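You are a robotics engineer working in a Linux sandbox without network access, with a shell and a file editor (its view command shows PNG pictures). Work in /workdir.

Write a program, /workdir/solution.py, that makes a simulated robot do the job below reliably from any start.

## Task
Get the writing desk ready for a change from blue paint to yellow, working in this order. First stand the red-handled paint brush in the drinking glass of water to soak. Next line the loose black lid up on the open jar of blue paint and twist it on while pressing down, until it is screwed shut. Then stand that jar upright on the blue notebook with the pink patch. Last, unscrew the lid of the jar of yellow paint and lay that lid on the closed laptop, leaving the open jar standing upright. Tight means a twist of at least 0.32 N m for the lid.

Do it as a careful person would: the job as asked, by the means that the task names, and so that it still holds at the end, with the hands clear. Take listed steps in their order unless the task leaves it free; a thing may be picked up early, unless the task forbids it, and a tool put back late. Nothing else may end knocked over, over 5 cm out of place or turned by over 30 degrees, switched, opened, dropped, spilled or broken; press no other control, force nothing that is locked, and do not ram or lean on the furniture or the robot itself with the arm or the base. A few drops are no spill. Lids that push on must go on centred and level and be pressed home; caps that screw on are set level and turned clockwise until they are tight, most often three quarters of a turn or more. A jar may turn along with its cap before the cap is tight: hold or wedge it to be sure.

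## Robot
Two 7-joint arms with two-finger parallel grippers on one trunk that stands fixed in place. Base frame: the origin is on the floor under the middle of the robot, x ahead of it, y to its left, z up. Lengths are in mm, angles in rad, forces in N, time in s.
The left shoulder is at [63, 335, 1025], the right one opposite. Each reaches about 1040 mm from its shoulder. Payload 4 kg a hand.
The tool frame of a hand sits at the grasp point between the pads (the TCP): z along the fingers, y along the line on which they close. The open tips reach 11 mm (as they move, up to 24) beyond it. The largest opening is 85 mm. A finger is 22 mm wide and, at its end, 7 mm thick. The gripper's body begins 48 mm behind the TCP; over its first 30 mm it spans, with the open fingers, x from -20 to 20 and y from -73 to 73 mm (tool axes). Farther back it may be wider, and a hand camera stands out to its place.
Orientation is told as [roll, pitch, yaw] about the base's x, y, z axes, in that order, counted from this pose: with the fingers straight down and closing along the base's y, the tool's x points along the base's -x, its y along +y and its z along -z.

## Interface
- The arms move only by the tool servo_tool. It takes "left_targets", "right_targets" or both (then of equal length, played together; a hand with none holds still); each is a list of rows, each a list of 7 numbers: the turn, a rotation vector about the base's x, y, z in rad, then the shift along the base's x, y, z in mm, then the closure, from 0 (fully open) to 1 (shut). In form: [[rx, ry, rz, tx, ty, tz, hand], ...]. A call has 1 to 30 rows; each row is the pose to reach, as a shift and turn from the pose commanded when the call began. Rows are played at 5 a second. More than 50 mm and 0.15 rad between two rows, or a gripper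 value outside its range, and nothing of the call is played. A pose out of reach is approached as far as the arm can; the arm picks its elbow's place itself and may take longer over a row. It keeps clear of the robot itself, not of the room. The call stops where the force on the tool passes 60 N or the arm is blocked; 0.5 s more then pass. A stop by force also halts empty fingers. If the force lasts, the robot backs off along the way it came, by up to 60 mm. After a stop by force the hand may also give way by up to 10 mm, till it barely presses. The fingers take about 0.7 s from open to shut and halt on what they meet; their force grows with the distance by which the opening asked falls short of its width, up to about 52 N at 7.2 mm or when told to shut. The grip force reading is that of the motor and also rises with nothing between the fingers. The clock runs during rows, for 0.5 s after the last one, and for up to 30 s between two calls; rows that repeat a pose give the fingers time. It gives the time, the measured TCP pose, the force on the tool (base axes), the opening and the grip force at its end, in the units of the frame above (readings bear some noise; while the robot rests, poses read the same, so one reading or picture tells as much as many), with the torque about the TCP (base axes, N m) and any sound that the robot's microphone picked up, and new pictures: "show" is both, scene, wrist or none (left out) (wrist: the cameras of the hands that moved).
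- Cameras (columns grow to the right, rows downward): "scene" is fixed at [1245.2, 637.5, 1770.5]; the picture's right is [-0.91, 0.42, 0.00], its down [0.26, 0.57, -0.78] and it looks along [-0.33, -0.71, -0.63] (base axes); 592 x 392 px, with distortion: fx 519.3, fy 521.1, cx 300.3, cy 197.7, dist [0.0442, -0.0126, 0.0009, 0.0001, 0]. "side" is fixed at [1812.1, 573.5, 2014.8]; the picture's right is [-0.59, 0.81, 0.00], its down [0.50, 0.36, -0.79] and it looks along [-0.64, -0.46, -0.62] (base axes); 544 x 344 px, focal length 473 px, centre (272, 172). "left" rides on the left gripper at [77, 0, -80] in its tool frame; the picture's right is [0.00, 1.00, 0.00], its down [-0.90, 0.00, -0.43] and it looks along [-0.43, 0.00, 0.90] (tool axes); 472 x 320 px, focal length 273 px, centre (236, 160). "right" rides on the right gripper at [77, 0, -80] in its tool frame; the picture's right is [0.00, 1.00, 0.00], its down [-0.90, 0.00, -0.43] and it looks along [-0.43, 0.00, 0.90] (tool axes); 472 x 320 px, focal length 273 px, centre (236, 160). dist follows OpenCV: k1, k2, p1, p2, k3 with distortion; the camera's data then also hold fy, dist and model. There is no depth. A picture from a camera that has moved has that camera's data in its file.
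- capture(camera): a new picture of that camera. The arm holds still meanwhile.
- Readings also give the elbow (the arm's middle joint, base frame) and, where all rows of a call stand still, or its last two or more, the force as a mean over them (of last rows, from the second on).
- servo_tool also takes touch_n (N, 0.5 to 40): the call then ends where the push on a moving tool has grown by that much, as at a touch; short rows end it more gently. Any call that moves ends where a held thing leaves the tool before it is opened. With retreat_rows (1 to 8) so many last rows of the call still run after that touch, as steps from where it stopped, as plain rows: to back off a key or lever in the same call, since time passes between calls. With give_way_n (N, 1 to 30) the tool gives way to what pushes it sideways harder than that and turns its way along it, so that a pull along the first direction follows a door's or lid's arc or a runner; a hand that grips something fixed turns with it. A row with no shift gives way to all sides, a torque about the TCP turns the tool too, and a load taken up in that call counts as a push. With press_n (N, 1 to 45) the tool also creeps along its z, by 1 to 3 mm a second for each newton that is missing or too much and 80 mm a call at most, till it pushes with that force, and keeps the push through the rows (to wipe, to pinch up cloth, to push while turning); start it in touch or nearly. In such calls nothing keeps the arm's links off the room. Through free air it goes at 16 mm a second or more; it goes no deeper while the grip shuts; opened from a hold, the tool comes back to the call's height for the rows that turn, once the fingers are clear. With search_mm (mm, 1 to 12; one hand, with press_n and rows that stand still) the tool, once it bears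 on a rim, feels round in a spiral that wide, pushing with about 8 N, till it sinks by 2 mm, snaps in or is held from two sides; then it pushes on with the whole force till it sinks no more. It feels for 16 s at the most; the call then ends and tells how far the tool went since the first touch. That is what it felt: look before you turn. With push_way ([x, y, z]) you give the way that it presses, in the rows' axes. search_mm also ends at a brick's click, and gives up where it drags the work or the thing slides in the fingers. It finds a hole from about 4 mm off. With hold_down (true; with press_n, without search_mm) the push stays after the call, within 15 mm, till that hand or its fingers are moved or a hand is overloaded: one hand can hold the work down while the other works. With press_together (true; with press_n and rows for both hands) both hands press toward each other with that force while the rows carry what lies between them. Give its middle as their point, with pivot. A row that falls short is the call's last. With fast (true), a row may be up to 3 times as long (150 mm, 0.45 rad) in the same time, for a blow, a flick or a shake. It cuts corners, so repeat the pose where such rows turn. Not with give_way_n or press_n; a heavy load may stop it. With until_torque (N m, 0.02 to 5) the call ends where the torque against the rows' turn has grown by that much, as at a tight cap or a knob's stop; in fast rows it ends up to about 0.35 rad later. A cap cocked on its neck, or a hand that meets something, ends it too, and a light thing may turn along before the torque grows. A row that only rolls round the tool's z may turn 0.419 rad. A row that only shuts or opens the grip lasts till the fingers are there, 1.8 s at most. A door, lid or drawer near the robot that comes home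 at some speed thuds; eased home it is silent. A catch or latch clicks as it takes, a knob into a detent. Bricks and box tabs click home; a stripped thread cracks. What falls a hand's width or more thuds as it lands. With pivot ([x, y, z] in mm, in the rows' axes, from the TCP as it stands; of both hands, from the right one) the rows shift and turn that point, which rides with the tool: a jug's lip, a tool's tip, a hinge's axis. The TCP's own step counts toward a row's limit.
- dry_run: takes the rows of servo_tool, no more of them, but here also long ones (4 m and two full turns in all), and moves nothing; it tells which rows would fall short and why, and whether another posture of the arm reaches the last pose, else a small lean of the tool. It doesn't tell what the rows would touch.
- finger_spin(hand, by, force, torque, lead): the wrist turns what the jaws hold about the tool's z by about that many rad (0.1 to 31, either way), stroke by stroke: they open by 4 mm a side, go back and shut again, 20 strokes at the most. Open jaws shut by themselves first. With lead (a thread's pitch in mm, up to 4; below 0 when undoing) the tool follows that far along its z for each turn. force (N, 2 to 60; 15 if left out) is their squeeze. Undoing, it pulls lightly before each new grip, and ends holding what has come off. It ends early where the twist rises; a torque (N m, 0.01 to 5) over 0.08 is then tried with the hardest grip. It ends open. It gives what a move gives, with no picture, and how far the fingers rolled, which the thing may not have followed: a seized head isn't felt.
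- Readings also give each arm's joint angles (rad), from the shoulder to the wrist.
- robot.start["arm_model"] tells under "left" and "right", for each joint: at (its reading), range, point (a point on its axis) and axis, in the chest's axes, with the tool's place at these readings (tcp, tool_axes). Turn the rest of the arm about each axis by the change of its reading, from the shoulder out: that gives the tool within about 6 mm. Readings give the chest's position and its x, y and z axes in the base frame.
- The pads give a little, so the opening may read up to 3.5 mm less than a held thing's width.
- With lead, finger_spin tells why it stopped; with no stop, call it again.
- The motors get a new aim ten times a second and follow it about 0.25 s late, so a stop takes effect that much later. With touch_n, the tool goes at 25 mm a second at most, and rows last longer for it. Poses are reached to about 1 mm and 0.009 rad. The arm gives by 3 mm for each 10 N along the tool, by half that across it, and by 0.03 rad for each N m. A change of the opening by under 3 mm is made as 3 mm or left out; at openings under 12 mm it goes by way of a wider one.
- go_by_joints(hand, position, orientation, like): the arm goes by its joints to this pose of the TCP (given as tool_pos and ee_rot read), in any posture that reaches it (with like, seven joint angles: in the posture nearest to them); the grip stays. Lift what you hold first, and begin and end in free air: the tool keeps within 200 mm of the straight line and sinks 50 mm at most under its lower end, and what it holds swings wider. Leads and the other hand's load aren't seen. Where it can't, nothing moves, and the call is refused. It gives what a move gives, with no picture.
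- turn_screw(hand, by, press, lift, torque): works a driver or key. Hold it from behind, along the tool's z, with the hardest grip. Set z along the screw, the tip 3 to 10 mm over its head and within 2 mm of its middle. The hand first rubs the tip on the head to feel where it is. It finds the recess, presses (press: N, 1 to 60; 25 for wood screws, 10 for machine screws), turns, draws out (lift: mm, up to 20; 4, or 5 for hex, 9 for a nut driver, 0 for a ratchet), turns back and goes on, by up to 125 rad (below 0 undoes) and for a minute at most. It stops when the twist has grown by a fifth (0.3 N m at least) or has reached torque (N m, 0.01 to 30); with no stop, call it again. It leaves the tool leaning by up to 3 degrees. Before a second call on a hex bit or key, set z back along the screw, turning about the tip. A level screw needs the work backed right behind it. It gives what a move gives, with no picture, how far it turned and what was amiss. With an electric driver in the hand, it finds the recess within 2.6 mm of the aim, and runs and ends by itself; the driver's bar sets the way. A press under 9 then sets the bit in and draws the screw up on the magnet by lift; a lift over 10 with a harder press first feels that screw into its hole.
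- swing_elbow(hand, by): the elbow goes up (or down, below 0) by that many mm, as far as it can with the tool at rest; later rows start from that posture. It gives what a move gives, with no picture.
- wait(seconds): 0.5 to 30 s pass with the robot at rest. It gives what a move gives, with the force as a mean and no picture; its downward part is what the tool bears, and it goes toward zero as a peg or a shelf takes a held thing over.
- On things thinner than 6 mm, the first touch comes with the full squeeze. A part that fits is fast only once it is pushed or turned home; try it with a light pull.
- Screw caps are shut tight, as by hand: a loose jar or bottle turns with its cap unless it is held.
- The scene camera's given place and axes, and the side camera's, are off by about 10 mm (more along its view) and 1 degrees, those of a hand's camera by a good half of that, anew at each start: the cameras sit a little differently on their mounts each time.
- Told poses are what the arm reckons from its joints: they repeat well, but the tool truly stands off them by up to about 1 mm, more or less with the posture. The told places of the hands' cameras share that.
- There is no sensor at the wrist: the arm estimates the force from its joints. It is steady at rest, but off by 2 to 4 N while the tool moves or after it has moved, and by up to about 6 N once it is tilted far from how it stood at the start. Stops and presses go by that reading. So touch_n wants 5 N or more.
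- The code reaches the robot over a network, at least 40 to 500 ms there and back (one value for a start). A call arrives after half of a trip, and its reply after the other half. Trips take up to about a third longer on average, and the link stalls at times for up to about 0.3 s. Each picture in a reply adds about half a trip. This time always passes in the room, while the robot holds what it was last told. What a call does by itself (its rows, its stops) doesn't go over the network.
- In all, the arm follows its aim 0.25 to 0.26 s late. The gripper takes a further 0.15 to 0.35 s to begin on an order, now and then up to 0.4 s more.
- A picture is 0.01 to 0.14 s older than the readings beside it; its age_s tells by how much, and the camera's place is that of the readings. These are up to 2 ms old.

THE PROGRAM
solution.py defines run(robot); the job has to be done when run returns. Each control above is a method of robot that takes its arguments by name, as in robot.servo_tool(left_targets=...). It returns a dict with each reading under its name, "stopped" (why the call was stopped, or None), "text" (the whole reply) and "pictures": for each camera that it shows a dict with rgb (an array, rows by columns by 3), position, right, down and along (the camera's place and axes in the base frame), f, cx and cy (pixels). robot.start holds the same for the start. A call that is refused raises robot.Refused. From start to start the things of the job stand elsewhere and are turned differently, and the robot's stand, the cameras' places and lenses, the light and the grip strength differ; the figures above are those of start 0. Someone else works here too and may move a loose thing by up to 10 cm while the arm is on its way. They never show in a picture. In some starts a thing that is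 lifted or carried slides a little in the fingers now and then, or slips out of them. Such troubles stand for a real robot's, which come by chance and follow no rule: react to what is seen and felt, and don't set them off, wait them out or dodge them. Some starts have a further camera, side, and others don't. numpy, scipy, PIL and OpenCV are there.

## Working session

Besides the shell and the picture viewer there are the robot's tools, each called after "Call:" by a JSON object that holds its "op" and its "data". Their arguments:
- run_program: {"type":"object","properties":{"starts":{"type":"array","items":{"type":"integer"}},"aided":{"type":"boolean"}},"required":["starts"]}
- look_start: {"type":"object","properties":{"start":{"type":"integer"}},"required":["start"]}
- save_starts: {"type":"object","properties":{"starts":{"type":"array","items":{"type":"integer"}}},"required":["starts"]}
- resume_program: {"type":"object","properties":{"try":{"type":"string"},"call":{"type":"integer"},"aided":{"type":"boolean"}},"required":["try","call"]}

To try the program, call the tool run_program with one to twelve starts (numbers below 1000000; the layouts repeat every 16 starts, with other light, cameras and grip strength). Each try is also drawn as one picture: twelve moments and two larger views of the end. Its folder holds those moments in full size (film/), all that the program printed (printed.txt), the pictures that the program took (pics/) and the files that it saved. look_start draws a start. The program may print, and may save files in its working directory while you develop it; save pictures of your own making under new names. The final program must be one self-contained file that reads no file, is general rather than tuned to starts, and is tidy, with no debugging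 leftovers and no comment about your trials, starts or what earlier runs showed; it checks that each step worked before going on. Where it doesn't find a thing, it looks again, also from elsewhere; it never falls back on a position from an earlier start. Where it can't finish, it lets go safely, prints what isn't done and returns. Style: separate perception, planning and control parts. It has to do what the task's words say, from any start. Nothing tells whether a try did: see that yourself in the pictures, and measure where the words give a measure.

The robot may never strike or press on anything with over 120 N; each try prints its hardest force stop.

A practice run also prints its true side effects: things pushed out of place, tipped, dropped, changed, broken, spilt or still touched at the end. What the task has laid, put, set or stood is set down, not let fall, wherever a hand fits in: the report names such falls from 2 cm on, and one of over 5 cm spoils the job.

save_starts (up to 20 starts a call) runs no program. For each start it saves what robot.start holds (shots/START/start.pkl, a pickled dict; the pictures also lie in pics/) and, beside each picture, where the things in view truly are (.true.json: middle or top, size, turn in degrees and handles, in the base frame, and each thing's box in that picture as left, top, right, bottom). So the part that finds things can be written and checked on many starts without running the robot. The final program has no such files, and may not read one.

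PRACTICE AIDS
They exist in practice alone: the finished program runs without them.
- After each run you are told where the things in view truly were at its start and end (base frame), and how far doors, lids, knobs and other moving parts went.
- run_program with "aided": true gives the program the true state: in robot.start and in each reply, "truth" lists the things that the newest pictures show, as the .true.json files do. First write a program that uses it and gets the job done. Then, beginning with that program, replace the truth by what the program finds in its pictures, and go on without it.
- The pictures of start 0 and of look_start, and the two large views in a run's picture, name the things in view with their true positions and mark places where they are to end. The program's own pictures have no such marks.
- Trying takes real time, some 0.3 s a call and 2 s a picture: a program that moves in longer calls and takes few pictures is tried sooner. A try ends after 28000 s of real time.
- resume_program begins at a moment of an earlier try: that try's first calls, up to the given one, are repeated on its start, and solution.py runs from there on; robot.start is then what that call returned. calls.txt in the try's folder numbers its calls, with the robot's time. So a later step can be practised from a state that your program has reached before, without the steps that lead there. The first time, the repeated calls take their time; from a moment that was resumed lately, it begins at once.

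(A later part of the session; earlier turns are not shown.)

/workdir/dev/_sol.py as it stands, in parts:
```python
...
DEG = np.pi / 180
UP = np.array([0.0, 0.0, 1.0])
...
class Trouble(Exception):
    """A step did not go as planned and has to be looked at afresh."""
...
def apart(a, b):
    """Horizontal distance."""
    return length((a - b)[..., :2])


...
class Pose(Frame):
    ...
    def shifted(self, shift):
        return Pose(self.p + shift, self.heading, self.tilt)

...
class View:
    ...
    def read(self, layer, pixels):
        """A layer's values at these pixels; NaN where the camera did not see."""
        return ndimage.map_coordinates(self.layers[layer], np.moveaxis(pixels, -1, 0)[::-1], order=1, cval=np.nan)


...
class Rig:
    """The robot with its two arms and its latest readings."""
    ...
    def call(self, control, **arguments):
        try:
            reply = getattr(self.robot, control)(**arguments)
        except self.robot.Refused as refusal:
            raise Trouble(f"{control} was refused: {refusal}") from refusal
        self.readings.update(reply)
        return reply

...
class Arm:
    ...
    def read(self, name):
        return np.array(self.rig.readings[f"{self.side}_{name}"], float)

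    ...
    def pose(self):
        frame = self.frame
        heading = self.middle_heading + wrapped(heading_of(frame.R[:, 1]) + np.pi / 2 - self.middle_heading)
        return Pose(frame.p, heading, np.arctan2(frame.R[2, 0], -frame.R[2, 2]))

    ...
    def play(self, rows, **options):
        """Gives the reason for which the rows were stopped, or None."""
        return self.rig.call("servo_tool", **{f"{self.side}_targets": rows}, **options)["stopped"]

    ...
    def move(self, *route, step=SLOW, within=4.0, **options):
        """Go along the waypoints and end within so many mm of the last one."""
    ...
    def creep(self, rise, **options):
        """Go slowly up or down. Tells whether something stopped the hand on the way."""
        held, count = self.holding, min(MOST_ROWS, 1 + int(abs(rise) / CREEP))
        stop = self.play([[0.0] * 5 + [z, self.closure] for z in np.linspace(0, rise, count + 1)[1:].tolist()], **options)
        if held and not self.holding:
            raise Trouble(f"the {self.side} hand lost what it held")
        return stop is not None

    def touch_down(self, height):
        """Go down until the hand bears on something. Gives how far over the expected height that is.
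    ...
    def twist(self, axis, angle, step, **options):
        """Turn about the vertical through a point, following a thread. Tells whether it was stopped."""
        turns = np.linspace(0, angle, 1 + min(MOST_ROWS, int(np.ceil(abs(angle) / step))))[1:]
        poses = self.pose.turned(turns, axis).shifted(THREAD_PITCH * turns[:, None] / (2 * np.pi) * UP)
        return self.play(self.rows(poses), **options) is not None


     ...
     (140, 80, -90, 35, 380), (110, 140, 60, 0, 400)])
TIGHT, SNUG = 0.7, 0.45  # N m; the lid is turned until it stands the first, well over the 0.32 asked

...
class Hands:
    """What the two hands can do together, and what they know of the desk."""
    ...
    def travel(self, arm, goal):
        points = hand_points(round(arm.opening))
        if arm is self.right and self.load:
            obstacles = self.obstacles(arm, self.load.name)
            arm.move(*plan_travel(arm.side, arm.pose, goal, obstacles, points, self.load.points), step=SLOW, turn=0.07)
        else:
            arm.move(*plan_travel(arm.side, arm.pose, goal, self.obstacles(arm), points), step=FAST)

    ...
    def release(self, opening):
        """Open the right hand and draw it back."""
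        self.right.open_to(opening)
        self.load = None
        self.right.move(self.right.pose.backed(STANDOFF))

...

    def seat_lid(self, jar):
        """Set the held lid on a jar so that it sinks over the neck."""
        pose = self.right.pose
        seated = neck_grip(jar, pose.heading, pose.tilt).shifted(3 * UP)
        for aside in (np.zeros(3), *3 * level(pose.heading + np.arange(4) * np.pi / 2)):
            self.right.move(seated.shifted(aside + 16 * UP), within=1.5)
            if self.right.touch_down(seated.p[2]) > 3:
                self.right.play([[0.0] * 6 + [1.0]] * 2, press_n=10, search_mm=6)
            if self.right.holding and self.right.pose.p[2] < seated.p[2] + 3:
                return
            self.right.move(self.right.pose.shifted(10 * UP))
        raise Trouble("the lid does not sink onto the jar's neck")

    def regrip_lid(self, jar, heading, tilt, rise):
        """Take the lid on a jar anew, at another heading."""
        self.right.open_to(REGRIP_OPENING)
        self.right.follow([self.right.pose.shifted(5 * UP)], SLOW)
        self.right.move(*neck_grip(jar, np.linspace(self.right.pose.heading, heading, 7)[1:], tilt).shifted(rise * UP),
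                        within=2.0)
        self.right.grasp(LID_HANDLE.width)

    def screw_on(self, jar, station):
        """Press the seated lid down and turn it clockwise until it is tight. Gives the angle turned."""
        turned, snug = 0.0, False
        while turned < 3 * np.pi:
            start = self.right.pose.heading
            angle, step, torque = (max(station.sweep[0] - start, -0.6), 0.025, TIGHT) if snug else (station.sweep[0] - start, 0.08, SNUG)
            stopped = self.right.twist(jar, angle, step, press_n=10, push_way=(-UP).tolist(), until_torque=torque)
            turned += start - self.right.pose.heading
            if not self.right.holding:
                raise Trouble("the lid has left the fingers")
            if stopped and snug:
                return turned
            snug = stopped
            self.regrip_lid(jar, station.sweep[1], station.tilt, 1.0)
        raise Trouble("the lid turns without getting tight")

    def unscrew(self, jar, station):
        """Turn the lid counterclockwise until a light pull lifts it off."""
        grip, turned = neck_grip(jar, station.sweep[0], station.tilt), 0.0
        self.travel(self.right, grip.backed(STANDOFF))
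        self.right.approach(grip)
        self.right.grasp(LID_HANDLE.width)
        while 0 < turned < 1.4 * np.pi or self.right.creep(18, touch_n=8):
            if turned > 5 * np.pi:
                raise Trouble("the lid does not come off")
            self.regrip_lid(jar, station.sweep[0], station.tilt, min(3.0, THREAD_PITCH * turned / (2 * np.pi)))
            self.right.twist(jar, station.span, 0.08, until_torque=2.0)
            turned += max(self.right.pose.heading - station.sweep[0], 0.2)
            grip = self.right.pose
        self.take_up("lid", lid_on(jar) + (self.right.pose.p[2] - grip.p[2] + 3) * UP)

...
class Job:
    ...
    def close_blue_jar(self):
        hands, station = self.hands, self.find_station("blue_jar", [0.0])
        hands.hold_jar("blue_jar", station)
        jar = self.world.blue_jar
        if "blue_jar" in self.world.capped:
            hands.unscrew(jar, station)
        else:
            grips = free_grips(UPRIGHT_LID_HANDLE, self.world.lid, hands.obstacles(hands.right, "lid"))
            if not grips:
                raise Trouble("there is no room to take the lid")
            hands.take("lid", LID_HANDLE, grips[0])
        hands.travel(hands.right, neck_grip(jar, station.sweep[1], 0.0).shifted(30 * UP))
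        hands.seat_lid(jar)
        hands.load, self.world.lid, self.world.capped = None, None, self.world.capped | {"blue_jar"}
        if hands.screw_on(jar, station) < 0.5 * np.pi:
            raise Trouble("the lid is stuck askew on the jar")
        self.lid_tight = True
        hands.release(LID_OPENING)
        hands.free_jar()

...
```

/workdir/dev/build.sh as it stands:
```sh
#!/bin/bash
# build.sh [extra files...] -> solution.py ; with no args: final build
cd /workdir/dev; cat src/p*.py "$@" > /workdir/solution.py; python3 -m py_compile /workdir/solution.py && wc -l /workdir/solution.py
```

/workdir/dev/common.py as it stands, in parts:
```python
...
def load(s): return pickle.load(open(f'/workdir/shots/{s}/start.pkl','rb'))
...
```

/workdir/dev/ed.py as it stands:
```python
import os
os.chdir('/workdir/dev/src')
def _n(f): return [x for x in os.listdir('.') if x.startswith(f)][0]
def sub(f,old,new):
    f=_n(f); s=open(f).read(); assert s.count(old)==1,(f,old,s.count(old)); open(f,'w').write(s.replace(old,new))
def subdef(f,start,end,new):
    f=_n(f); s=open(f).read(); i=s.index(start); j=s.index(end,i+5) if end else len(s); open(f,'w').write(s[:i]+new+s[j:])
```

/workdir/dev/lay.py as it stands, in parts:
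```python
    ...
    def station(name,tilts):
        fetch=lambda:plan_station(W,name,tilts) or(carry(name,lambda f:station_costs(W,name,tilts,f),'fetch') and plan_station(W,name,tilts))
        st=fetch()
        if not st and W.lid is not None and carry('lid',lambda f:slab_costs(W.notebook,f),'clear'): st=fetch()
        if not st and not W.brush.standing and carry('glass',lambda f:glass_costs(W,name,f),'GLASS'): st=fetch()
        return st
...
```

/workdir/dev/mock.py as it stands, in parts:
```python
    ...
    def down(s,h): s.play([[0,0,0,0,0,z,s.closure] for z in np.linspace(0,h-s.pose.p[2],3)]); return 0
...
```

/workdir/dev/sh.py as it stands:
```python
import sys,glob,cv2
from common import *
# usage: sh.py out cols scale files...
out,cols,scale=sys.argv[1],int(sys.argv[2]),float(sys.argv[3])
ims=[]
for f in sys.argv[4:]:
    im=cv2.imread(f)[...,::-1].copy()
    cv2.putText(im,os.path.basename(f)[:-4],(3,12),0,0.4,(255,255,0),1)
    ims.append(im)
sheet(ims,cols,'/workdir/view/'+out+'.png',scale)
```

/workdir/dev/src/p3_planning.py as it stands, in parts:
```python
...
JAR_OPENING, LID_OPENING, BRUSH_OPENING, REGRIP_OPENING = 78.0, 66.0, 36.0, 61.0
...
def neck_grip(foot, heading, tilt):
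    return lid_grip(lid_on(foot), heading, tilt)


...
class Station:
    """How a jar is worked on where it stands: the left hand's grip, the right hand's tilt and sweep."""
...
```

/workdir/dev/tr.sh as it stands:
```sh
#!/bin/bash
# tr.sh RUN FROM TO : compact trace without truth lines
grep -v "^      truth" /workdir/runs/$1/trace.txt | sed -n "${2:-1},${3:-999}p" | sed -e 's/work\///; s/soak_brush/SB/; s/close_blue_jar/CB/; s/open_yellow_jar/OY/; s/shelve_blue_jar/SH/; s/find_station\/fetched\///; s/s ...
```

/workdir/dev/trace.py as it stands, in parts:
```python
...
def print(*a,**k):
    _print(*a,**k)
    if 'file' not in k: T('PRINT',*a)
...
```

```bash
cd /workdir/dev && Q=1 W=260 ./tr.sh 033_start3127 1 3000 | grep -B7 -A6 "passed its limit" | head -16; grep -n -i "lamp" src/*.py; python3 - <<'E'
import json,glob
d=json.load(open(glob.glob('/workdir/shots/0/pics/*scene*.true.json')[0]))
for t in (d if isinstance(d,list) else d.get('things',d)):
    if 'lamp' in str(t): print(t)
E
```

```text
842 2036.4 CB/seat_lid/touch_down/creep R 9 {'touch_n': 6} [644.3 -304.7 853.2] h49.7 t-0.0 w49.6 F [-0 -0 1] Tz [-0.06] oTz [0.51] q [-0.2 0.9 -0.6 1.2 0.5 1.1 0.5] @ 9: TOUCH
843 2037.2 CB/seat_lid/touch_down/creep R 1  [644.4 -304.6 853.1] h49.7 t-0.0 w49.6 F [-0 0 2] Tz [-0.04] oTz [0.66] q [-0.2 0.9 -0.6 1.2 0.5 1.1 0.5] 
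844 2037.9 CB/seat_lid/touch_down/creep R 1  [643.8 -304.8 853.1] h49.8 t0.1 w49.6 F [-0 -0 4] Tz [0.00] oTz [0.74] q [-0.2 0.9 -0.6 1.2 0.5 1.1 0.5] 
845 2038.9 CB/seat_lid/touch_down/creep R 2  [644.0 -304.6 853.1] h49.7 t0.0 w49.6 F [-0 -0 3] Tz [0.01] oTz [0.72] q [-0.2 0.9 -0.6 1.2 0.5 1.1 0.5] 
846 2056.1 CB/seat_lid R 2 {'press_n': 10, 'search_mm': 6} [648.0 -300.9 853.0] h49.5 t0.0 w49.6 F [-1 2 8] Tz [-0.08] oTz [0.59] q [-0.2 0.9 -0.6 1.2 0.5 1.1 0.5] 
847 2056.9 CB/seat_lid/move R 1  [647.9 -302.9 858.2] h49.4 t0.1 w49.6 F [1 0 -1] Tz [0.06] oTz [0.74] q [-0.2 0.9 -0.6 1.2 0.5 1.2 0.5] 
848 2057.7 CB/seat_lid/move R 1  [647.9 -300.7 864.0] h49.5 t0.1 w49.6 F [-1 0 -1] Tz [-0.09] oTz [0.80] q [-0.2 0.9 -0.6 1.2 0.5 1.2 0.5] 
849 2058.6 CB/seat_lid/move R 1  [650.1 -299.7 866.9] h49.4 t0.8 w49.6 F [-0 2 -0] Tz [0.01] oTz [0.66] q [-0.2 0.9 -0.6 1.2 0.5 1.2 0.5] @ 1: the force on the tool passed its limit at 60 N (the reading
PRINT While trying to screw the lid onto the blue jar: the right hand was @ 1: the force on the tool passed its limit at 60 N (the readings are from after the stop); the commanded pose is now the measured one.
850 2065.4 let_go/travel/move R 30  [698.8 -352.6 883.0] h-54.9 t0.5 w49.6 F [0 -1 1] Tz [0.13] oTz [0.62] q [-0.1 0.9 -0.1 0.9 0.1 1.3 -1.0] 
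851 2067.5 let_go/travel/move R 7  [733.6 -336.6 814.5] h-54.8 t-0.1 w49.6 F [-1 -0 1] Tz [-0.04] oTz [0.62] q [-0.1 1.1 -0.1 0.8 0.1 1.3 -1.0] 
852 2071.9 let_go/touch_down/creep R 19 {'touch_n': 6} [734.4 -336.5 786.8] h-54.9 t-0.1 w49.6 F [0 0 2] Tz [-0.03] oTz [0.64] q [-0.1 1.1 -0.1 0.8 0.1 1.2 -1.0] 
853 2072.6 let_go/touch_down/creep R 1  [734.5 -336.5 787.0] h-54.9 t-0.1 w49.6 F [-0 0 2] Tz [-0.03] oTz [0.64] q [-0.1 1.1 -0.1 0.8 0.1 1.2 -1.0] 
854 2073.4 let_go/touch_down/creep R 1  [734.4 -336.6 786.0] h-54.9 t-0.1 w49.6 F [-0 1 2] Tz [-0.02] oTz [0.63] q [-0.1 1.1 -0.1 0.8 0.1 1.2 -1.0] 
855 2074.2 let_go/touch_down/creep R 1  [734.4 -336.4 785.3] h-54.9 t-0.1 w49.6 F [0 1 3] Tz [0.00] oTz [0.65] q [-0.1 1.1 -0.1 0.8 0.1 1.2 -1.0] 
src/p2_perception.py:89:                             ramp(light + abs(green), 1.3, 1.5) * ramp(light, 0.85, 1.05)], 0),  # either, under the lamp
src/p3_planning.py:27:             [(-10, 260, 700), (120, 440, 1400)],  # lamp's arm
src/p3_planning.py:28:             [(0, 215, 1095), (240, 440, 1400)],  # lamp's head
{'name': 'desk lamp arm', 'centre': [621.0, -737.0, 1034.0], 'handles': [[635.0, -745.0, 1169.0]], 'moves': 'turns', 'axis': [0.0, 0.0, 1.0], 'pivot': [617.0, -695.0, 814.0], 'now': -0.3, 'shut_open': [-10.0, 80.0], 'box': [295, 44, 314, 137]}
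{'name': 'desk lamp head', 'centre': [683.0, -682.0, 1223.0], 'handles': [[669.0, -720.0, 1276.0]], 'moves': 'turns', 'axis': [-0.7, 0.71, 0.0], 'pivot': [651.0, -733.0, 1264.0], 'now': 0.0, 'shut_open': [-50.0, 10.0], 'box': [265, -1, 317, 44]}
{'name': 'desk lamp switch', 'centre': [598.0, -670.0, 795.0], 'handles': [[601.0, -666.0, 805.0]], 'moves': 'turns', 'axis': [0.71, -0.71, 0.0], 'pivot': [595.0, -673.0, 786.0], 'now': -0.0, 'shut_open': [0.0, 50.0]}
{'name': 'desk lamp', 'centre': [617.0, -695.0, 789.0], 'size': [100.0, 100.0, 50.0], 'yaw': 135.0, 'tilt': 0, 'foot_top_z': [764.0, 815.0], 'box': [295, 134, 324, 156]}
```

```bash
cd /workdir/dev && cat src/p1_geometry.py
```

```text
"""Change a writing desk over from blue paint to yellow.

The right hand fetches, sets down and twists; the left hand steadies a jar near the desk's
front edge and lends its camera. The parts below are: geometry, perception, planning, control
and the job itself. Lengths are in mm and angles in rad, in the robot's base frame.
"""
import copy
import itertools
from dataclasses import dataclass, replace
from functools import cached_property, lru_cache

import cv2
import numpy as np
from scipy import ndimage, optimize, sparse
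from scipy.sparse.csgraph import dijkstra
from scipy.spatial.transform import Rotation

# ======================================================================================
# Geometry: sizes of the things, poses and the desk's frame
# ======================================================================================

DEG = np.pi / 180
UP = np.array([0.0, 0.0, 1.0])

DESK_Z, MAT_Z, NOTEBOOK_Z, LAPTOP_Z = 760.0, 761.0, 772.0, 778.0  # heights of the tops
NOTEBOOK_SIZE, LAPTOP_SIZE = (200.0, 170.0), (310.0, 220.0)
LID_RADIUS, LID_HEIGHT, THREAD_PITCH = 25.5, 14.3, 4.0
JAR_RADIUS, JAR_HEIGHT, CAPPED_HEIGHT = 30.0, 68.0, 72.0
GLASS_RADIUS, GLASS_HEIGHT, GLASS_FLOOR = 42.0, 125.0, 9.0
BRUSH_LENGTH, BRUSH_RADIUS = 240.0, 4.2
FULL_OPENING = 85.0


class Trouble(Exception):
    """A step did not go as planned and has to be looked at afresh."""


def unit(vector):
    return vector / np.linalg.norm(vector, axis=-1, keepdims=True)


def length(vector):
    return np.linalg.norm(vector, axis=-1)


def level(heading):
    """The horizontal unit vector(s) of the given heading(s)."""
    heading = np.asarray(heading, float)
    return np.stack([np.cos(heading), np.sin(heading), np.zeros_like(heading)], -1)


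def heading_of(vector):
    return np.arctan2(vector[..., 1], vector[..., 0])


def wrapped(angle):
    return (angle + np.pi) % (2 * np.pi) - np.pi


def at_height(point, z):
    point = np.array(point, float)
    point[..., 2] = z
    return point


def apart(a, b):
    """Horizontal distance."""
    return length((a - b)[..., :2])


class Frame:
    """One frame, or an array of them: origin p and axes R (as columns)."""

    def __init__(self, p, R):
        self.p, self.R = np.asarray(p, float), R

    def to_base(self, points):
        return points @ np.swapaxes(self.R, -1, -2) + (self.p[..., None, :] if self.p.ndim > 1 else self.p)

    def to_own(self, points):
        return (points - self.p) @ self.R


class Pose(Frame):
    """Tool poses: the camera's side faces a heading, and the fingers tilt from straight down toward it."""

    def __init__(self, p, heading, tilt=0.0):
        shape = np.broadcast_shapes(np.shape(p)[:-1], np.shape(heading), np.shape(tilt))
        self.heading, self.tilt = np.broadcast_to(heading, shape), np.broadcast_to(tilt, shape)
        ahead, cos, sin = level(self.heading), np.cos(self.tilt)[..., None], np.sin(self.tilt)[..., None]
        x, z = cos * ahead + sin * UP, sin * ahead - cos * UP
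        super().__init__(np.broadcast_to(p, shape + (3,)), np.stack([x, np.cross(z, x), z], -1))

    def __getitem__(self, index):
        return Pose(self.p[index], self.heading[index], self.tilt[index])

    @property
    def knot(self):
        """Place, heading and tilt as five numbers."""
        return np.concatenate([self.p, self.heading[..., None], self.tilt[..., None]], -1)

    def shifted(self, shift):
        return Pose(self.p + shift, self.heading, self.tilt)

    def backed(self, distance):
        """Drawn back along the fingers."""
        return self.shifted(-np.asarray(distance)[..., None] * self.R[..., 2])

    def turned(self, angle, pivot):
        """Turned about the vertical through the pivot."""
        arm = self.p - pivot
        swung = length(arm[..., :2])[..., None] * level(heading_of(arm) + angle)
        return Pose(pivot + swung + arm * UP, self.heading + angle, self.tilt)


def pose_at(knots):
    return Pose(knots[..., :3], knots[..., 3], knots[..., 4])


def sampled(route, step, turn):
    """Poses along the straight legs of a route, without its first one."""
    knots, legs = [pose.knot for pose in route], []
    for a, b in zip(knots, knots[1:]):
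        count = int(np.ceil(max(length((b - a)[:3]) / step, length((b - a)[3:]) / turn, 0.5)))
        legs.append(np.linspace(a, b, count + 1)[1:])
    return pose_at(np.concatenate(legs))


@dataclass
class Desk:
    """The desk's frame: from its front corner at the window, along the front edge and in depth."""
    corner: np.ndarray
    inward: float  # heading from the front edge to the wall

    @property
    def along(self):
        return level(self.inward + np.pi / 2)

    def point(self, along, deep, z=MAT_Z):
        along, deep = np.asarray(along, float)[..., None], np.asarray(deep, float)[..., None]
        return at_height(self.corner + along * self.along + deep * level(self.inward), z)

    def coordinates(self, point):
        return (point - self.corner) @ self.along, (point - self.corner) @ level(self.inward)

    def grid(self, along, deep, step, z=MAT_Z):
        return self.point(*np.meshgrid(np.arange(*along, step), np.arange(*deep, step), indexing="ij"), z)


@dataclass
class Slab:
    """A flat rectangular thing: the middle of its top, the heading of its long side, its size."""
    top: np.ndarray
    heading: float
    size: tuple

    def inset(self, point):
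        """How far inside the outline a point lies."""
        offset = point - self.top
        return np.minimum(self.size[0] / 2 - abs(offset @ level(self.heading)),
                          self.size[1] / 2 - abs(offset @ level(self.heading + np.pi / 2)))


@dataclass
class Brush:
    tip: np.ndarray  # the end of the bristles
    end: np.ndarray  # the end of the handle

    @property
    def axis(self):
        return unit(self.end - self.tip)

    @property
    def heading(self):
        return heading_of(self.axis)

    @property
    def foot(self):
        """The point under the middle of a brush that lies."""
        return self.at(BRUSH_LENGTH / 2) - BRUSH_RADIUS * UP

    @property
    def standing(self):
        return self.axis[2] > 0.5

    def at(self, distances):
        """Points so far from the tip."""
        return self.tip + np.asarray(distances, float)[..., None] * self.axis

    def mapped(self, change):
        """The same brush in other coordinates."""
        return Brush(*change(np.array([self.tip, self.end])))


@dataclass
class World:
    """Where things were last seen. Round things are given by the middle of their foot."""
    desk: Desk = None
    notebook: Slab = None
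    laptop: Slab = None
    brush: Brush = None
    glass: np.ndarray = None
    blue_jar: np.ndarray = None
    yellow_jar: np.ndarray = None
    lid: np.ndarray = None  # the lid that lies loose
    capped: frozenset = frozenset()  # the names of the jars that have a lid on
    doubt: float = 0.0  # by so much more the places may be off, where they are only foreseen

    def surface(self, point):
        """The height of what a thing rests on at this place."""
        z = np.full(np.shape(point)[:-1], MAT_Z)
        for slab in (self.notebook, self.laptop):
            if slab is not None:
                z = np.where(slab.inset(point) > 0, slab.top[2], z)
        return z


FINGER_BOXES = 7  # so many of a hand's boxes, from the first, are fingers and palm
WRIST_BOXES = np.array([[(-40, -40, -200), (40, 40, -95)], [(-50, -50, -370), (50, 50, -200)]], float)


def tip_reach(opening):
    """How far the finger tips stand beyond the tool's point at this opening."""
    return np.sqrt(57.0 ** 2 - (opening / 2 - 4.9) ** 2) - 32.5


def hand_boxes(opening):
    """The hand's outline as boxes (low corner, high corner) in the tool's frame, fingers first."""
    tip, half, knuckle = tip_reach(opening), opening / 2, 58.0 + 0.22 * opening
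    fingers = [((-11, half, tip - 10), (11, half + 7, tip)),
               ((-11, half, tip - 41), (11, half + 13, tip - 10)),
               ((-17, min(half, 30), -100), (17, knuckle, tip - 41))]
    mirrored = [((a[0], -b[1], a[2]), (b[0], -a[1], b[2])) for a, b in fingers]
    body = [((-20, -30, -95), (20, 30, -48)),  # palm
            ((-62, -18, -132), (-36, 18, -80)),  # connector
            ((66, -17, -125), (102, 17, -86)),  # camera
            ((38, -6, -135), (66, 6, -108)),  # its stalk
            ((38, -46, -200), (88, 46, -138))]  # wrist module
    return np.array(fingers + mirrored + body, float)
```

```bash
cd /workdir/dev && ls ../runs/035_start3127/pics | tail -14 | grep png; python3 sh.py a 2 1.5 $(ls ../runs/035_start3127/pics/*.png | tail -7 | sed -n '1p;6p'); cat trace.py | head -70
```

```text
097_right.png
099_right.png
101_right.png
104_right.png
106_right.png
108_right.png
111_right.png


# ---- dev trace
import time as _time, sys as _sys
_call=Rig.call; _n=[0]; _t0=_time.time()
def T(*a):
    with open('trace.txt','a') as f: print(*a,file=f)
def _f(x,d=1): return '['+' '.join(f'{v:.{d}f}' for v in np.ravel(x))+']'
_last=set()
def _truth(rig,reply):
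    _seen.append(reply.get('truth') or [])
    for t in reply.get('truth') or []:
        k=(t['name'],str(t.get('centre')),t.get('yaw'),t.get('tilt'))
        if t['name'] in('lid','paint jar','paint brush','drinking glass','notebook','laptop') and k not in _last: _last.add(k); T('      truth',*k)
def _traced(self,control,**a):
    fr=_sys._getframe(1); names=[]
    while fr and fr.f_code.co_name!='run': names.append(fr.f_code.co_name); fr=fr.f_back
    try: r=_call(self,control,**a)
    except Trouble as e: T('REFUSED',control,e); raise
    _n[0]+=1; side=a.get('hand') or a.get('camera') or('left' if 'left_targets' in a else 'right')
    who='/'.join(n for n in names[::-1] if n not in('play','follow','do','attempt'))
    if control=='capture': T(_n[0],who,side); _truth(self,r); return r
    if control=='dry_run': T(_n[0],who,r['text'][:200]); return r
    arm=getattr(self,side); P=arm.pose; o=self.left if arm is self.right else self.right
    opts={k:v for k,v in a.items() if not k.endswith('targets') and k not in('like','position','orientation','hand')}
    T(_n[0],f"{r.get('clock')}",who,side[0].upper(),len(a.get(side+'_targets',[])),opts or '',_f(P.p),f'h{P.heading/DEG:.1f} t{P.tilt/DEG:.1f} w{arm.opening:.1f}'+(f' g{float(arm.read("gripper_force")):.0f}' if 'grasp' in names else ''),'F',_f(arm.read('ft_force'),0),'Tz',_f(arm.read('ft_torque')[2],2),'oTz',_f(o.read('ft_torque')[2],2),'q',_f(arm.read('joint angles'),1),(r['stopped'] or '')[:90],*[l for l in r['text'].split('\n') if 'sound' in l or 'heard' in l or 'search' in l])
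    return r
Rig.call=_traced
def _wrap(name,fmt):
    f=globals()[name]
    def g(*a,**k):
        t=_time.process_time(); r=f(*a,**k); t=_time.process_time()-t
        if name!='plan_travel' or t>1: T('   >',name,fmt(r,*a),f'{t:.1f}s')
        return r
    globals()[name]=g
_o=lambda x:None if x is None else _f(x)
def _w(w,*a): return f"{set(w.capped)} "+' '.join(f'{n} {_o(getattr(w,n))}' for n in('glass','blue_jar','yellow_jar','lid'))+f" brush {w.brush and _f(w.brush.at(120))+_f(w.brush.axis,2)} nb {w.notebook and _f(w.notebook.top)} lap {w.laptop and _f(w.laptop.top)}"
_wrap('find_things',_w); _wrap('find_again',lambda r,v,w,n,rad:f'{n} {_o(r)}'); _wrap('calibrate',lambda r,*v:_f(r.mount)); _wrap('plan_brush_fetch',lambda r,*a:f'{r[0][0]} turn{r[0][1]/DEG:.0f} t{r[0][2]/DEG:.0f} to {_f(r[1].p)} h{r[1].heading/DEG:.0f}')
_wrap('find_held_brush',lambda r,v,h,held:f'{r and _f(r.tip)+_f(r.axis,2)} expected {_f(held.tip)}'); _wrap('find_brush_again',lambda r,*a:r and _f(r.at(120))+_f(r.axis,2))
_wrap('plan_carry',lambda c,w,n,*a:c and f'{n} {c.handle.grip.__name__} h{c.grip.heading/DEG:.0f} t{c.grip.tilt/DEG:.0f} lift{c.route[0].p[2]-c.grip.p[2]:.0f} to {_f(c.route[-1].p)}')
_wrap('glass_change',lambda r,*a:f'{r:.3f}'); _wrap('plan_travel',lambda r,*a:' '.join(_f(p.p,0) for p in r))
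_print=print
def print(*a,**k):
    _print(*a,**k)
    if 'file' not in k: T('PRINT',*a)
import pickle as _pk
_ft=find_things; _k=[0]; _seen=[]
def _plain(x):
    import dataclasses
    return {f.name:_plain(getattr(x,f.name)) for f in dataclasses.fields(x)} if dataclasses.is_dataclass(x) else x
def find_things(views,before):
    w=_ft(views,before); _k[0]+=1
    _pk.dump(dict(views=[({**v.picture,'rgb':cv2.imencode('.png',v.picture['rgb'])[1]},[np.float32(b) for b in v.blockers]) for v in views],cal=_plain(views[0].calibration),before=_plain(before),after=_plain(w),truth=[t for x in _seen[-len(views):] for t in x]),open(f'survey{_k[0]:02d}.pkl','wb'))
    return w
```

View /workdir/view/a.png

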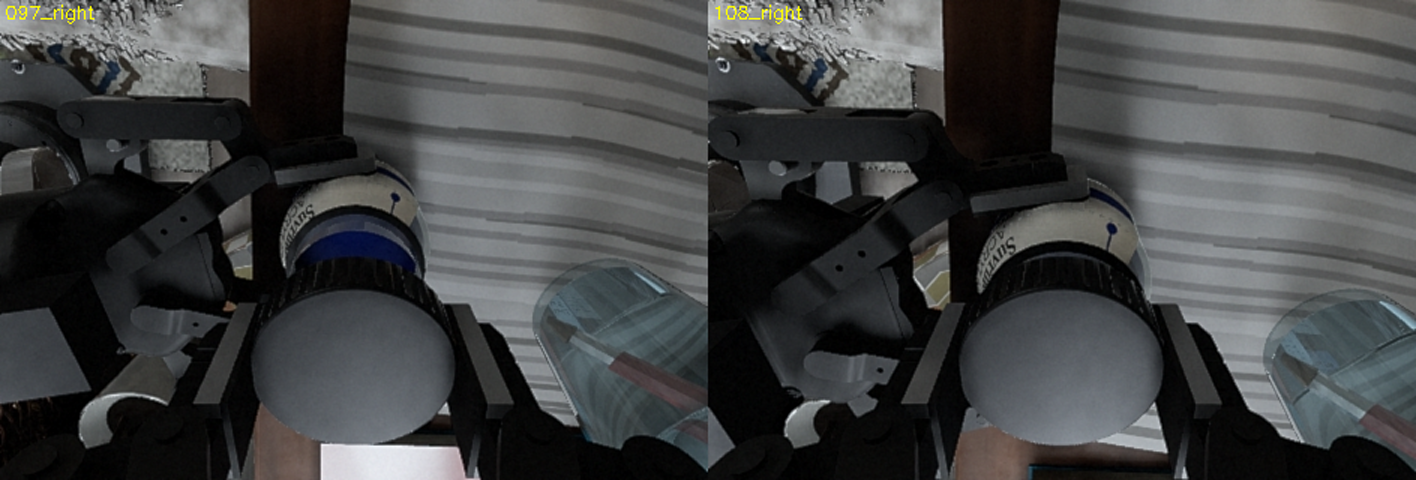

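```bash
cd /workdir/dev && python3 - <<'E'
from ed import *
subdef('p5','    def seat_lid(self, jar):','    def regrip_lid(', '''    def screw_stroke(self, jar, angle, step, torque):
        """Turn the lid while pressing it down. Gives the angle turned, and whether it stood this torque."""
        start = self.right.pose.heading
        stopped = self.right.twist(jar, angle, step, press_n=10, push_way=(-UP).tolist(), until_torque=torque)
        if not self.right.holding:
            raise Trouble("the lid has left the fingers")
        return start - self.right.pose.heading, stopped

    def seat_lid(self, jar, station):
        """Set the held lid on a jar and turn it until a pull shows its thread to have caught. Gives the angle turned.

        Its height alone does not tell, since it may have slid in the fingers.
        """
        seated = neck_grip(jar, station.sweep[1], 0.0).shifted(3 * UP)
        self.travel(self.right, seated.shifted(27 * UP))
        for aside in SEATING_OFFSETS:
            self.right.move(seated.shifted(seated.R[:, :2] @ aside + 18 * UP), within=1.5)
            if self.right.touch_down(seated.p[2]) > 3 or aside.any():
                self.right.play([[0.0] * 6 + [1.0]] * 2, press_n=10, search_mm=6)
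            turned, _ = self.screw_stroke(jar, -station.span, 0.08, SNUG)
            self.right.creep(5)
            if self.right.creep(18, touch_n=8):
                return turned
        raise Trouble("the lid does not catch on the jar's thread")

''')
subdef('p5','    def screw_on(self, jar, station):','    def unscrew(', '''    def screw_on(self, jar, station, turned):
        """Go on turning the lid clockwise until it is tight."""
        snug = False
        while turned < 3 * np.pi:
            self.regrip_lid(jar, station.sweep[1], station.tilt, 1.0)
            stroke = (-min(station.span, 0.6), 0.025, TIGHT) if snug else (-station.span, 0.08, SNUG)
            angle, stopped = self.screw_stroke(jar, *stroke)
            turned += angle
            if stopped and snug and turned < 0.5 * np.pi:
                raise Trouble("the lid is stuck askew on the jar")
            if stopped and snug:
                return
            snug = stopped
        raise Trouble("the lid turns without getting tight")

''')
sub('p5','''TIGHT, SNUG =''','''SEATING_OFFSETS = np.array([(0, 0), (2.5, 0), (-2.5, 0), (0, 2), (0, -2), (6, 0), (-6, 0)])  # along the tool's x and y
TIGHT, SNUG =''')
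sub('p6','''        hands.travel(hands.right, neck_grip(jar, station.sweep[1], 0.0).shifted(30 * UP))
        hands.seat_lid(jar)
''','''        turned = hands.seat_lid(jar, station)
''')
sub('p6','''        if hands.screw_on(jar, station) < 0.5 * np.pi:
            raise Trouble("the lid is stuck askew on the jar")
''','''        hands.screw_on(jar, station, turned)
''')
E
grep -n "class Station" -A16 src/p3_planning.py
cat > x5.py <<'E'


def run(robot):
    H = Hands(robot)
    H.right.closure = H.left.closure = 1.0
    H.travel = lambda arm, goal: arm.move(goal)
    jar = np.array([653.0, -310.1, 761.0])
    st = Station(None, (-70 * DEG, 50 * DEG), 0.0)
    turned = H.seat_lid(jar, st)
    H.screw_on(jar, st, turned)
    H.release(LID_OPENING)
E
./build.sh trace.py x5.py
```

```text
361:class Station:
362-    """How a jar is worked on where it stands: the left hand's grip, the right hand's tilt and sweep."""
363-    hold: Pose
364-    tilt: float
365-    sweep: tuple  # the lowest and the highest heading
366-
367-    @property
368-    def span(self):
369-        return self.sweep[1] - self.sweep[0]
370-
371-
372-def plan_station(world, name, tilts):
373-    """The station with the first of the tilts that leaves a useful sweep; None if there is none."""
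374-    jar = getattr(world, name)
375-    holds = holding_grip(jar, world.desk.inward + np.array([0, -12, 12, -24, 24]) * DEG)
376-    room = Obstacles(world, [name]).approach_room("left", holds, JAR_OPENING)
377-    if room.max() < 0:
1832 /workdir/solution.py
```

Call:
{"op": "resume_program", "data": {"try": "033_start3127", "call": 76}}

```text
start 3127: the program crashed; ended at 166 s after 0 calls; force stops 0; side effects: open jar is still touched; open jar/cap is still touched; picture: runs/037_start3127/film.png
truly, at the start (base frame, mm): paint brush middle [469.0, -532.0, 776.0], turned -135.0 degrees; water glass top [717.0, -436.0, 770.0], turned -21.0 degrees; paint jar middle [653.0, -311.0, 795.0], turned -152.0 degrees; notebook middle [541.0, -541.0, 766.0], turned 138.0 degrees; paint jar middle [785.0, -234.0, 795.0], turned 135.0 degrees; laptop middle [996.0, -317.0, 766.0], turned 53.0 degrees; desk lamp arm middle [621.0, -737.0, 1034.0], turned to -0.3 degrees (shut -10.0, open 80.0); desk lamp head middle [683.0, -682.0, 1223.0], turned to 0.0 degrees (shut -50.0, open 10.0); lid middle [615.0, -389.0, 769.0], turned 135.0 degrees; desk lamp switch middle [598.0, -670.0, 795.0], turned to -0.0 degrees (shut 0.0, open 50.0); drinking glass middle [717.0, -435.0, 823.0], turned -21.0 degrees; knitted scarf middle [349.0, 177.0, 699.0], its own corners [[333.0, 95.0, 504.0], [515.0, 234.0, 557.0], [347.0, 238.0, 382.0], [291.0, 152.0, 388.0]], 12% lying open; desk lamp middle [617.0, -695.0, 789.0], turned 135.0 degrees; potted snake plant middle [375.0, -847.0, 895.0], turned 135.0 degrees; charm drawing middle [568.0, -878.0, 1009.0], turned 171.0 degrees; binder clip jaw middle [852.0, -613.0, 1139.0], turned to -0.0 degrees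 (shut 0.0, open 30.0)
truly, at the end (base frame, mm): paint brush middle [739.0, -456.0, 878.0], turned -126.0 degrees; water glass top [717.0, -436.0, 770.0], turned -21.0 degrees; paint jar middle [653.0, -311.0, 795.0], turned -152.0 degrees; notebook middle [541.0, -541.0, 766.0], turned 138.0 degrees; paint jar middle [785.0, -234.0, 795.0], turned 135.0 degrees; laptop middle [996.0, -317.0, 766.0], turned 53.0 degrees; lid middle [654.0, -309.0, 863.0], turned -104.0 degrees; drinking glass middle [717.0, -435.0, 823.0], turned -21.0 degrees; lid middle [786.0, -234.0, 826.0], turned 135.0 degrees; woven desk mat middle [934.0, -276.0, 761.0], its own corners [[1313.0, -157.0, 761.0], [1058.0, 103.0, 761.0], [558.0, -386.0, 761.0], [812.0, -645.0, 761.0]], 100% lying open; laptop lid middle [998.0, -319.0, 775.0], turned to -0.0 degrees (shut 0.0, open 105.0); desk tray middle [686.0, -679.0, 783.0], turned 135.0 degrees; desk lamp middle [617.0, -695.0, 789.0], turned 135.0 degrees; writing desk drawer middle [988.0, -136.0, 669.0], slid to 0.0 (shut 0.0, open 270.0); glasses case middle [755.0, -691.0, 784.0], turned 139.0 degrees; brush pen middle [926.0, -578.0, 995.0], turned -135.0 degrees
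truly, parts that move: desk lamp arm turns from -10 (shut) to 80 (open) degrees: -0.3 at the start, -0.3 to -0.3 on the way, -0.3 at the end; desk lamp head turns from -50 (shut) to 10 (open) degrees: 0 at the start, 0 to 0 on the way, 0 at the end; desk lamp switch turns from 0 (shut) to 50 (open) degrees: -0 at the start, -0 to -0 on the way, -0 at the end; binder clip jaw turns from 0 (shut) to 30 (open) degrees: -0 at the start, -0 to -0 on the way, -0 at the end; laptop lid turns from 0 (shut) to 105 (open) degrees: -0 at the start, -0 to -0 on the way, -0 at the end; writing desk drawer slides from 0 (shut) to 270 (open) mm: 0 at the start, 0 to 0 on the way, 0 at the end
Traceback (most recent call last):
  File "solution.py", line 1830, in run
    turned = H.seat_lid(jar, st)
  File "solution.py", line 1503, in seat_lid
    seated = neck_grip(jar, station.sweep[1], 0.0).shifted(3 * UP)
                            ~~~~~~~~~~~~~^^^
TypeError: 'float' object is not subscriptable
```

```bash
cd /workdir/dev && sed -i 's/Station(None, (-70 \* DEG, 50 \* DEG), 0.0)/Station(None, 0.0, (-70 * DEG, 50 * DEG))/' x5.py && sed -i 's/seated = neck_grip(jar, station.sweep\[1\], 0.0)/seated = neck_grip(jar, station.sweep[1], station.tilt)/' src/p5_skills.py && ./build.sh trace.py x5.py
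```

```text
1832 /workdir/solution.py
```

Call:
{"op": "resume_program", "data": {"try": "033_start3127", "call": 76}}

```text
start 3127: the program ran to its end; ended at 259 s after 39 calls; force stops 0; side effects: open jar is still touched; picture: runs/038_start3127/film.png
truly, at the start (base frame, mm): paint brush middle [469.0, -532.0, 776.0], turned -135.0 degrees; water glass top [717.0, -436.0, 770.0], turned -21.0 degrees; paint jar middle [653.0, -311.0, 795.0], turned -152.0 degrees; notebook middle [541.0, -541.0, 766.0], turned 138.0 degrees; paint jar middle [785.0, -234.0, 795.0], turned 135.0 degrees; laptop middle [996.0, -317.0, 766.0], turned 53.0 degrees; desk lamp arm middle [621.0, -737.0, 1034.0], turned to -0.3 degrees (shut -10.0, open 80.0); desk lamp head middle [683.0, -682.0, 1223.0], turned to 0.0 degrees (shut -50.0, open 10.0); lid middle [615.0, -389.0, 769.0], turned 135.0 degrees; desk lamp switch middle [598.0, -670.0, 795.0], turned to -0.0 degrees (shut 0.0, open 50.0); drinking glass middle [717.0, -435.0, 823.0], turned -21.0 degrees; knitted scarf middle [349.0, 177.0, 699.0], its own corners [[333.0, 95.0, 504.0], [515.0, 234.0, 557.0], [347.0, 238.0, 382.0], [291.0, 152.0, 388.0]], 12% lying open; desk lamp middle [617.0, -695.0, 789.0], turned 135.0 degrees; potted snake plant middle [375.0, -847.0, 895.0], turned 135.0 degrees; charm drawing middle [568.0, -878.0, 1009.0], turned 171.0 degrees; binder clip jaw middle [852.0, -613.0, 1139.0], turned to -0.0 degrees (shut 0.0, open 30.0)
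truly, at the end (base frame, mm): paint brush middle [739.0, -456.0, 878.0], turned -126.0 degrees; water glass top [717.0, -436.0, 770.0], turned -21.0 degrees; paint jar middle [654.0, -310.0, 795.0], turned -154.0 degrees; notebook middle [541.0, -541.0, 766.0], turned 138.0 degrees; paint jar middle [785.0, -234.0, 795.0], turned 135.0 degrees; laptop middle [996.0, -317.0, 766.0], turned 53.0 degrees; lid middle [654.0, -309.0, 826.0], turned -18.0 degrees; drinking glass middle [717.0, -435.0, 823.0], turned -21.0 degrees; lid middle [786.0, -234.0, 826.0], turned 135.0 degrees; woven desk mat middle [934.0, -276.0, 761.0], its own corners [[1313.0, -157.0, 761.0], [1058.0, 103.0, 761.0], [558.0, -386.0, 761.0], [812.0, -645.0, 761.0]], 100% lying open; laptop lid middle [998.0, -319.0, 775.0], turned to -0.0 degrees (shut 0.0, open 105.0); desk tray middle [686.0, -679.0, 783.0], turned 135.0 degrees; brush pen middle [926.0, -578.0, 995.0], turned -135.0 degrees; desk lamp middle [617.0, -695.0, 789.0], turned 135.0 degrees; writing desk drawer middle [988.0, -136.0, 669.0], slid to 0.0 (shut 0.0, open 270.0); glasses case middle [755.0, -691.0, 784.0], turned 139.0 degrees
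truly, parts that move: desk lamp arm turns from -10 (shut) to 80 (open) degrees: -0.3 at the start, -0.3 to -0.3 on the way, -0.3 at the end; desk lamp head turns from -50 (shut) to 10 (open) degrees: 0 at the start, 0 to 0 on the way, 0 at the end; desk lamp switch turns from 0 (shut) to 50 (open) degrees: -0 at the start, -0 to -0 on the way, -0 at the end; binder clip jaw turns from 0 (shut) to 30 (open) degrees: -0 at the start, -0 to -0 on the way, -0 at the end; laptop lid turns from 0 (shut) to 105 (open) degrees: -0 at the start, -0 to -0 on the way, -0 at the end; writing desk drawer slides from 0 (shut) to 270 (open) mm: 0 at the start, 0 to 0 on the way, 0 at the end
```

```bash
cd /workdir/dev && ./tr.sh 038_start3127 | sed -e "s/{'press_n.*'until_torque'://" | grep -v "regrip_lid R\|regrip_lid/open" | cut -c1-200
```

```text
1 166.6 seat_lid/<lambda>/move R 1  [653.1 -310.3 872.3] h50.0 t-0.0 w49.6 F [1 -0 0] Tz [-0.13] oTz [0.16] 
2 167.4 seat_lid/move R 1  [653.2 -310.2 862.6] h50.0 t-0.0 w49.6 F [1 0 1] Tz [-0.11] oTz [0.17] 
3 169.9 seat_lid/touch_down/creep R 10 {'touch_n': 6} [653.6 -309.7 847.6] h50.0 t-0.0 w49.6 F [-0 -0 1] Tz [-0.09] oTz [0.18] 
4 170.7 seat_lid/touch_down/creep R 1  [653.4 -309.7 846.7] h50.0 t-0.0 w49.6 F [-0 -1 2] Tz [-0.09] oTz [0.18] 
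5 171.5 seat_lid/touch_down/creep R 1  [653.5 -309.6 845.8] h50.0 t-0.0 w49.6 F [-0 -0 2] Tz [-0.05] oTz [0.20] 
6 172.3 seat_lid/touch_down/creep R 1  [652.8 -310.1 845.8] h50.0 t-0.0 w49.6 F [0 1 3] Tz [-0.07] oTz [0.21] 
7 173.1 seat_lid/touch_down/creep R 1  [653.0 -310.1 845.6] h50.0 t-0.1 w49.6 F [0 1 6] Tz [-0.05] oTz [0.25] 
8 174.1 seat_lid/touch_down/creep R 2  [653.1 -310.1 845.8] h50.0 t-0.1 w49.6 F [0 0 4] Tz [-0.07] oTz [0.25] 
9 180.8 seat_lid/screw_stroke/twist R 27  0.45} [653.6 -312.4 845.5] h-69.6 t0.1 w49.6 F [-1 -3 11] Tz [0.00] oTz [0.83] 
10 182.2 seat_lid/creep R 4  [652.9 -310.4 845.7] h-69.6 t0.0 w49.6 F [0 -0 4] Tz [-0.09] oTz [0.50] 
11 185.4 seat_lid/creep R 13 {'touch_n': 8} [652.9 -310.6 862.4] h-69.5 t0.0 w49.6 F [0 -1 -2] Tz [-0.04] oTz [0.51] 
12 189.6 seat_lid/move R 18  [654.9 -308.3 863.1] h49.7 t0.0 w49.6 F [0 0 1] Tz [-0.06] oTz [0.51] 
13 192.4 seat_lid/touch_down/creep R 11 {'touch_n': 6} [655.1 -308.3 847.5] h49.6 t0.0 w49.6 F [-1 1 2] Tz [-0.05] oTz [0.52] 
14 193.2 seat_lid/touch_down/creep R 1  [655.2 -308.5 847.0] h49.6 t0.0 w49.6 F [-0 0 2] Tz [-0.04] oTz [0.52] 
15 193.9 seat_lid/touch_down/creep R 1  [655.3 -308.3 845.8] h49.6 t0.0 w49.6 F [0 1 3] Tz [-0.05] oTz [0.56] 
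16 194.7 seat_lid/touch_down/creep R 1  [655.4 -308.3 845.7] h49.6 t0.0 w49.6 F [-0 1 5] Tz [-0.07] oTz [0.55] 
17 195.5 seat_lid/touch_down/creep R 1  [655.2 -308.0 845.7] h49.6 t-0.0 w49.6 F [0 -0 5] Tz [-0.03] oTz [0.65] 
18 196.5 seat_lid/touch_down/creep R 2  [655.3 -308.2 845.8] h49.6 t0.0 w49.6 F [1 1 3] Tz [-0.05] oTz [0.63] 
19 213.0 seat_lid R 2 {'press_n': 10, 'search_mm': 6} [651.5 -311.3 838.0] h48.3 t0.2 w49.6 F [-0 0 1] Tz [-0.07] oTz [0.53] @ 2: it sank and bears again, or is held from two sides; the com
20 218.9 seat_lid/screw_stroke/twist R 27  0.45} [653.3 -307.7 836.3] h-71.3 t0.4 w49.6 F [-4 -0 11] Tz [-0.09] oTz [0.58] 
21 220.3 seat_lid/creep R 4  [652.9 -308.0 836.6] h-71.3 t0.4 w49.6 F [-2 -0 4] Tz [-0.11] oTz [0.65] 
22 222.3 seat_lid/creep R 13 {'touch_n': 8} [653.0 -308.4 839.1] h-71.3 t0.4 w49.6 F [0 1 -2] Tz [-0.11] oTz [0.46] @ 7: TOUCH
25 228.4 screw_on/regrip_lid/move R 18  [653.1 -309.5 842.2] h50.4 t0.2 w61.5 F [0 0 1] Tz [-0.10] oTz [0.64] 
26 230.3 screw_on/regrip_lid/grasp/open_to R 2  [653.1 -309.7 842.2] h50.0 t0.1 w50.4 g51 F [0 0 1] Tz [-0.01] oTz [0.32] 
27 236.3 screw_on/screw_stroke/twist R 27  0.45} [654.3 -310.3 838.9] h-69.9 t0.1 w50.4 F [-2 0 10] Tz [0.10] oTz [0.49] 
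30 242.6 screw_on/regrip_lid/move R 18  [653.2 -310.2 842.6] h50.1 t-0.3 w61.1 F [1 -0 -0] Tz [0.02] oTz [0.80] 
31 244.7 screw_on/regrip_lid/grasp/open_to R 2  [653.2 -310.1 842.8] h50.1 t-0.3 w50.8 g52 F [0 1 0] Tz [0.02] oTz [0.81] 
32 247.3 screw_on/screw_stroke/twist R 27  0.45} [653.7 -310.8 841.1] h22.8 t0.0 w50.8 F [-0 1 2] Tz [-0.07] oTz [0.55] @ 7: TORQUE
35 251.2 screw_on/regrip_lid/move R 6  [653.1 -310.5 842.6] h49.8 t0.0 w61.5 F [-1 1 0] Tz [-0.12] oTz [0.85] 
36 253.3 screw_on/regrip_lid/grasp/open_to R 2  [653.2 -310.4 842.9] h49.8 t-0.0 w50.8 g52 F [0 -1 1] Tz [-0.14] oTz [0.90] 
37 255.8 screw_on/screw_stroke/twist R 24  0.7} [653.5 -310.3 842.6] h44.8 t0.0 w50.8 F [-1 -0 1] Tz [-0.03] oTz [0.39] @ 6: TORQUE
38 257.2 release/open_to R 2  [653.9 -310.7 842.2] h44.8 t0.0 w66.4 F [0 1 0] Tz [-0.06] oTz [0.30] 
39 259.4 release/move R 8  [653.9 -310.4 932.1] h44.8 t0.0 w66.4 F [-1 0 -1] Tz [-0.21] oTz [0.31] 
```

```bash
cd /workdir/dev; for r in $(cd ../runs; ls -d 03[123]_*); do echo -n "${r: -4}: "; grep "unscrew/creep" ../runs/$r/trace.txt | sed -e 's/.*\] h\(\S*\) t\(\S*\) .*q \[[^]]*\]/t\2/' -e 's/stopped in row \([0-9]*\).*/@\1/' | tr '\n' ' '; echo; done
cat > x5.py <<'E'


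def run(robot):
    rig = Rig(robot)
    R = rig.right
    R.closure = 1.0
    def show():
        w = rig.call("wait", seconds=1)
        r = rig.call("capture", camera="right")
        print(round(R.pose.heading / DEG, 1), R.read("ft_torque")[2], [(t["name"], t["yaw"]) for t in r.get("truth", []) if t["name"] in ("lid", "paint jar") and apart(np.array(t["centre"]), R.pose.p) < 20])
    show()
    for k in range(12):
        R.play([[0, 0, -0.025, 0, 0, 0, 1.0]])
        show()
E
sed -i 's/^def _traced/def _traced/' trace.py; ./build.sh x5.py; grep -n "screw_on/twist" ../runs/031_start3026/trace.txt | tail -1 | cut -c1-40
```

```text
3008: t6.2 @7 t6.0  
3026: t35.9 @9 t35.8  
3044: t12.1 @7 t12.4  
3061: t5.6 @9 t6.2  
3073: t36.6 @8 t36.2  
3110: t30.0 @10 t29.9  
3161: t12.2 @8 t12.2  
3178: t6.3 @8 t6.2  
3195: t30.3 @9 t30.3 @8 t29.9  
3229: t36.1 @8 t36.0  
3091: t6.4 @9 t6.2  
3127: 
3144: t24.0 @10 t23.8  
3212: t6.1 @7 t6.1 @9 t5.8  
3246: t36.2 @8 t35.6  
3263: t36.2 @9 t36.2  
1781 /workdir/solution.py
139:125 255.9 work/close_blue_jar/screw_
```

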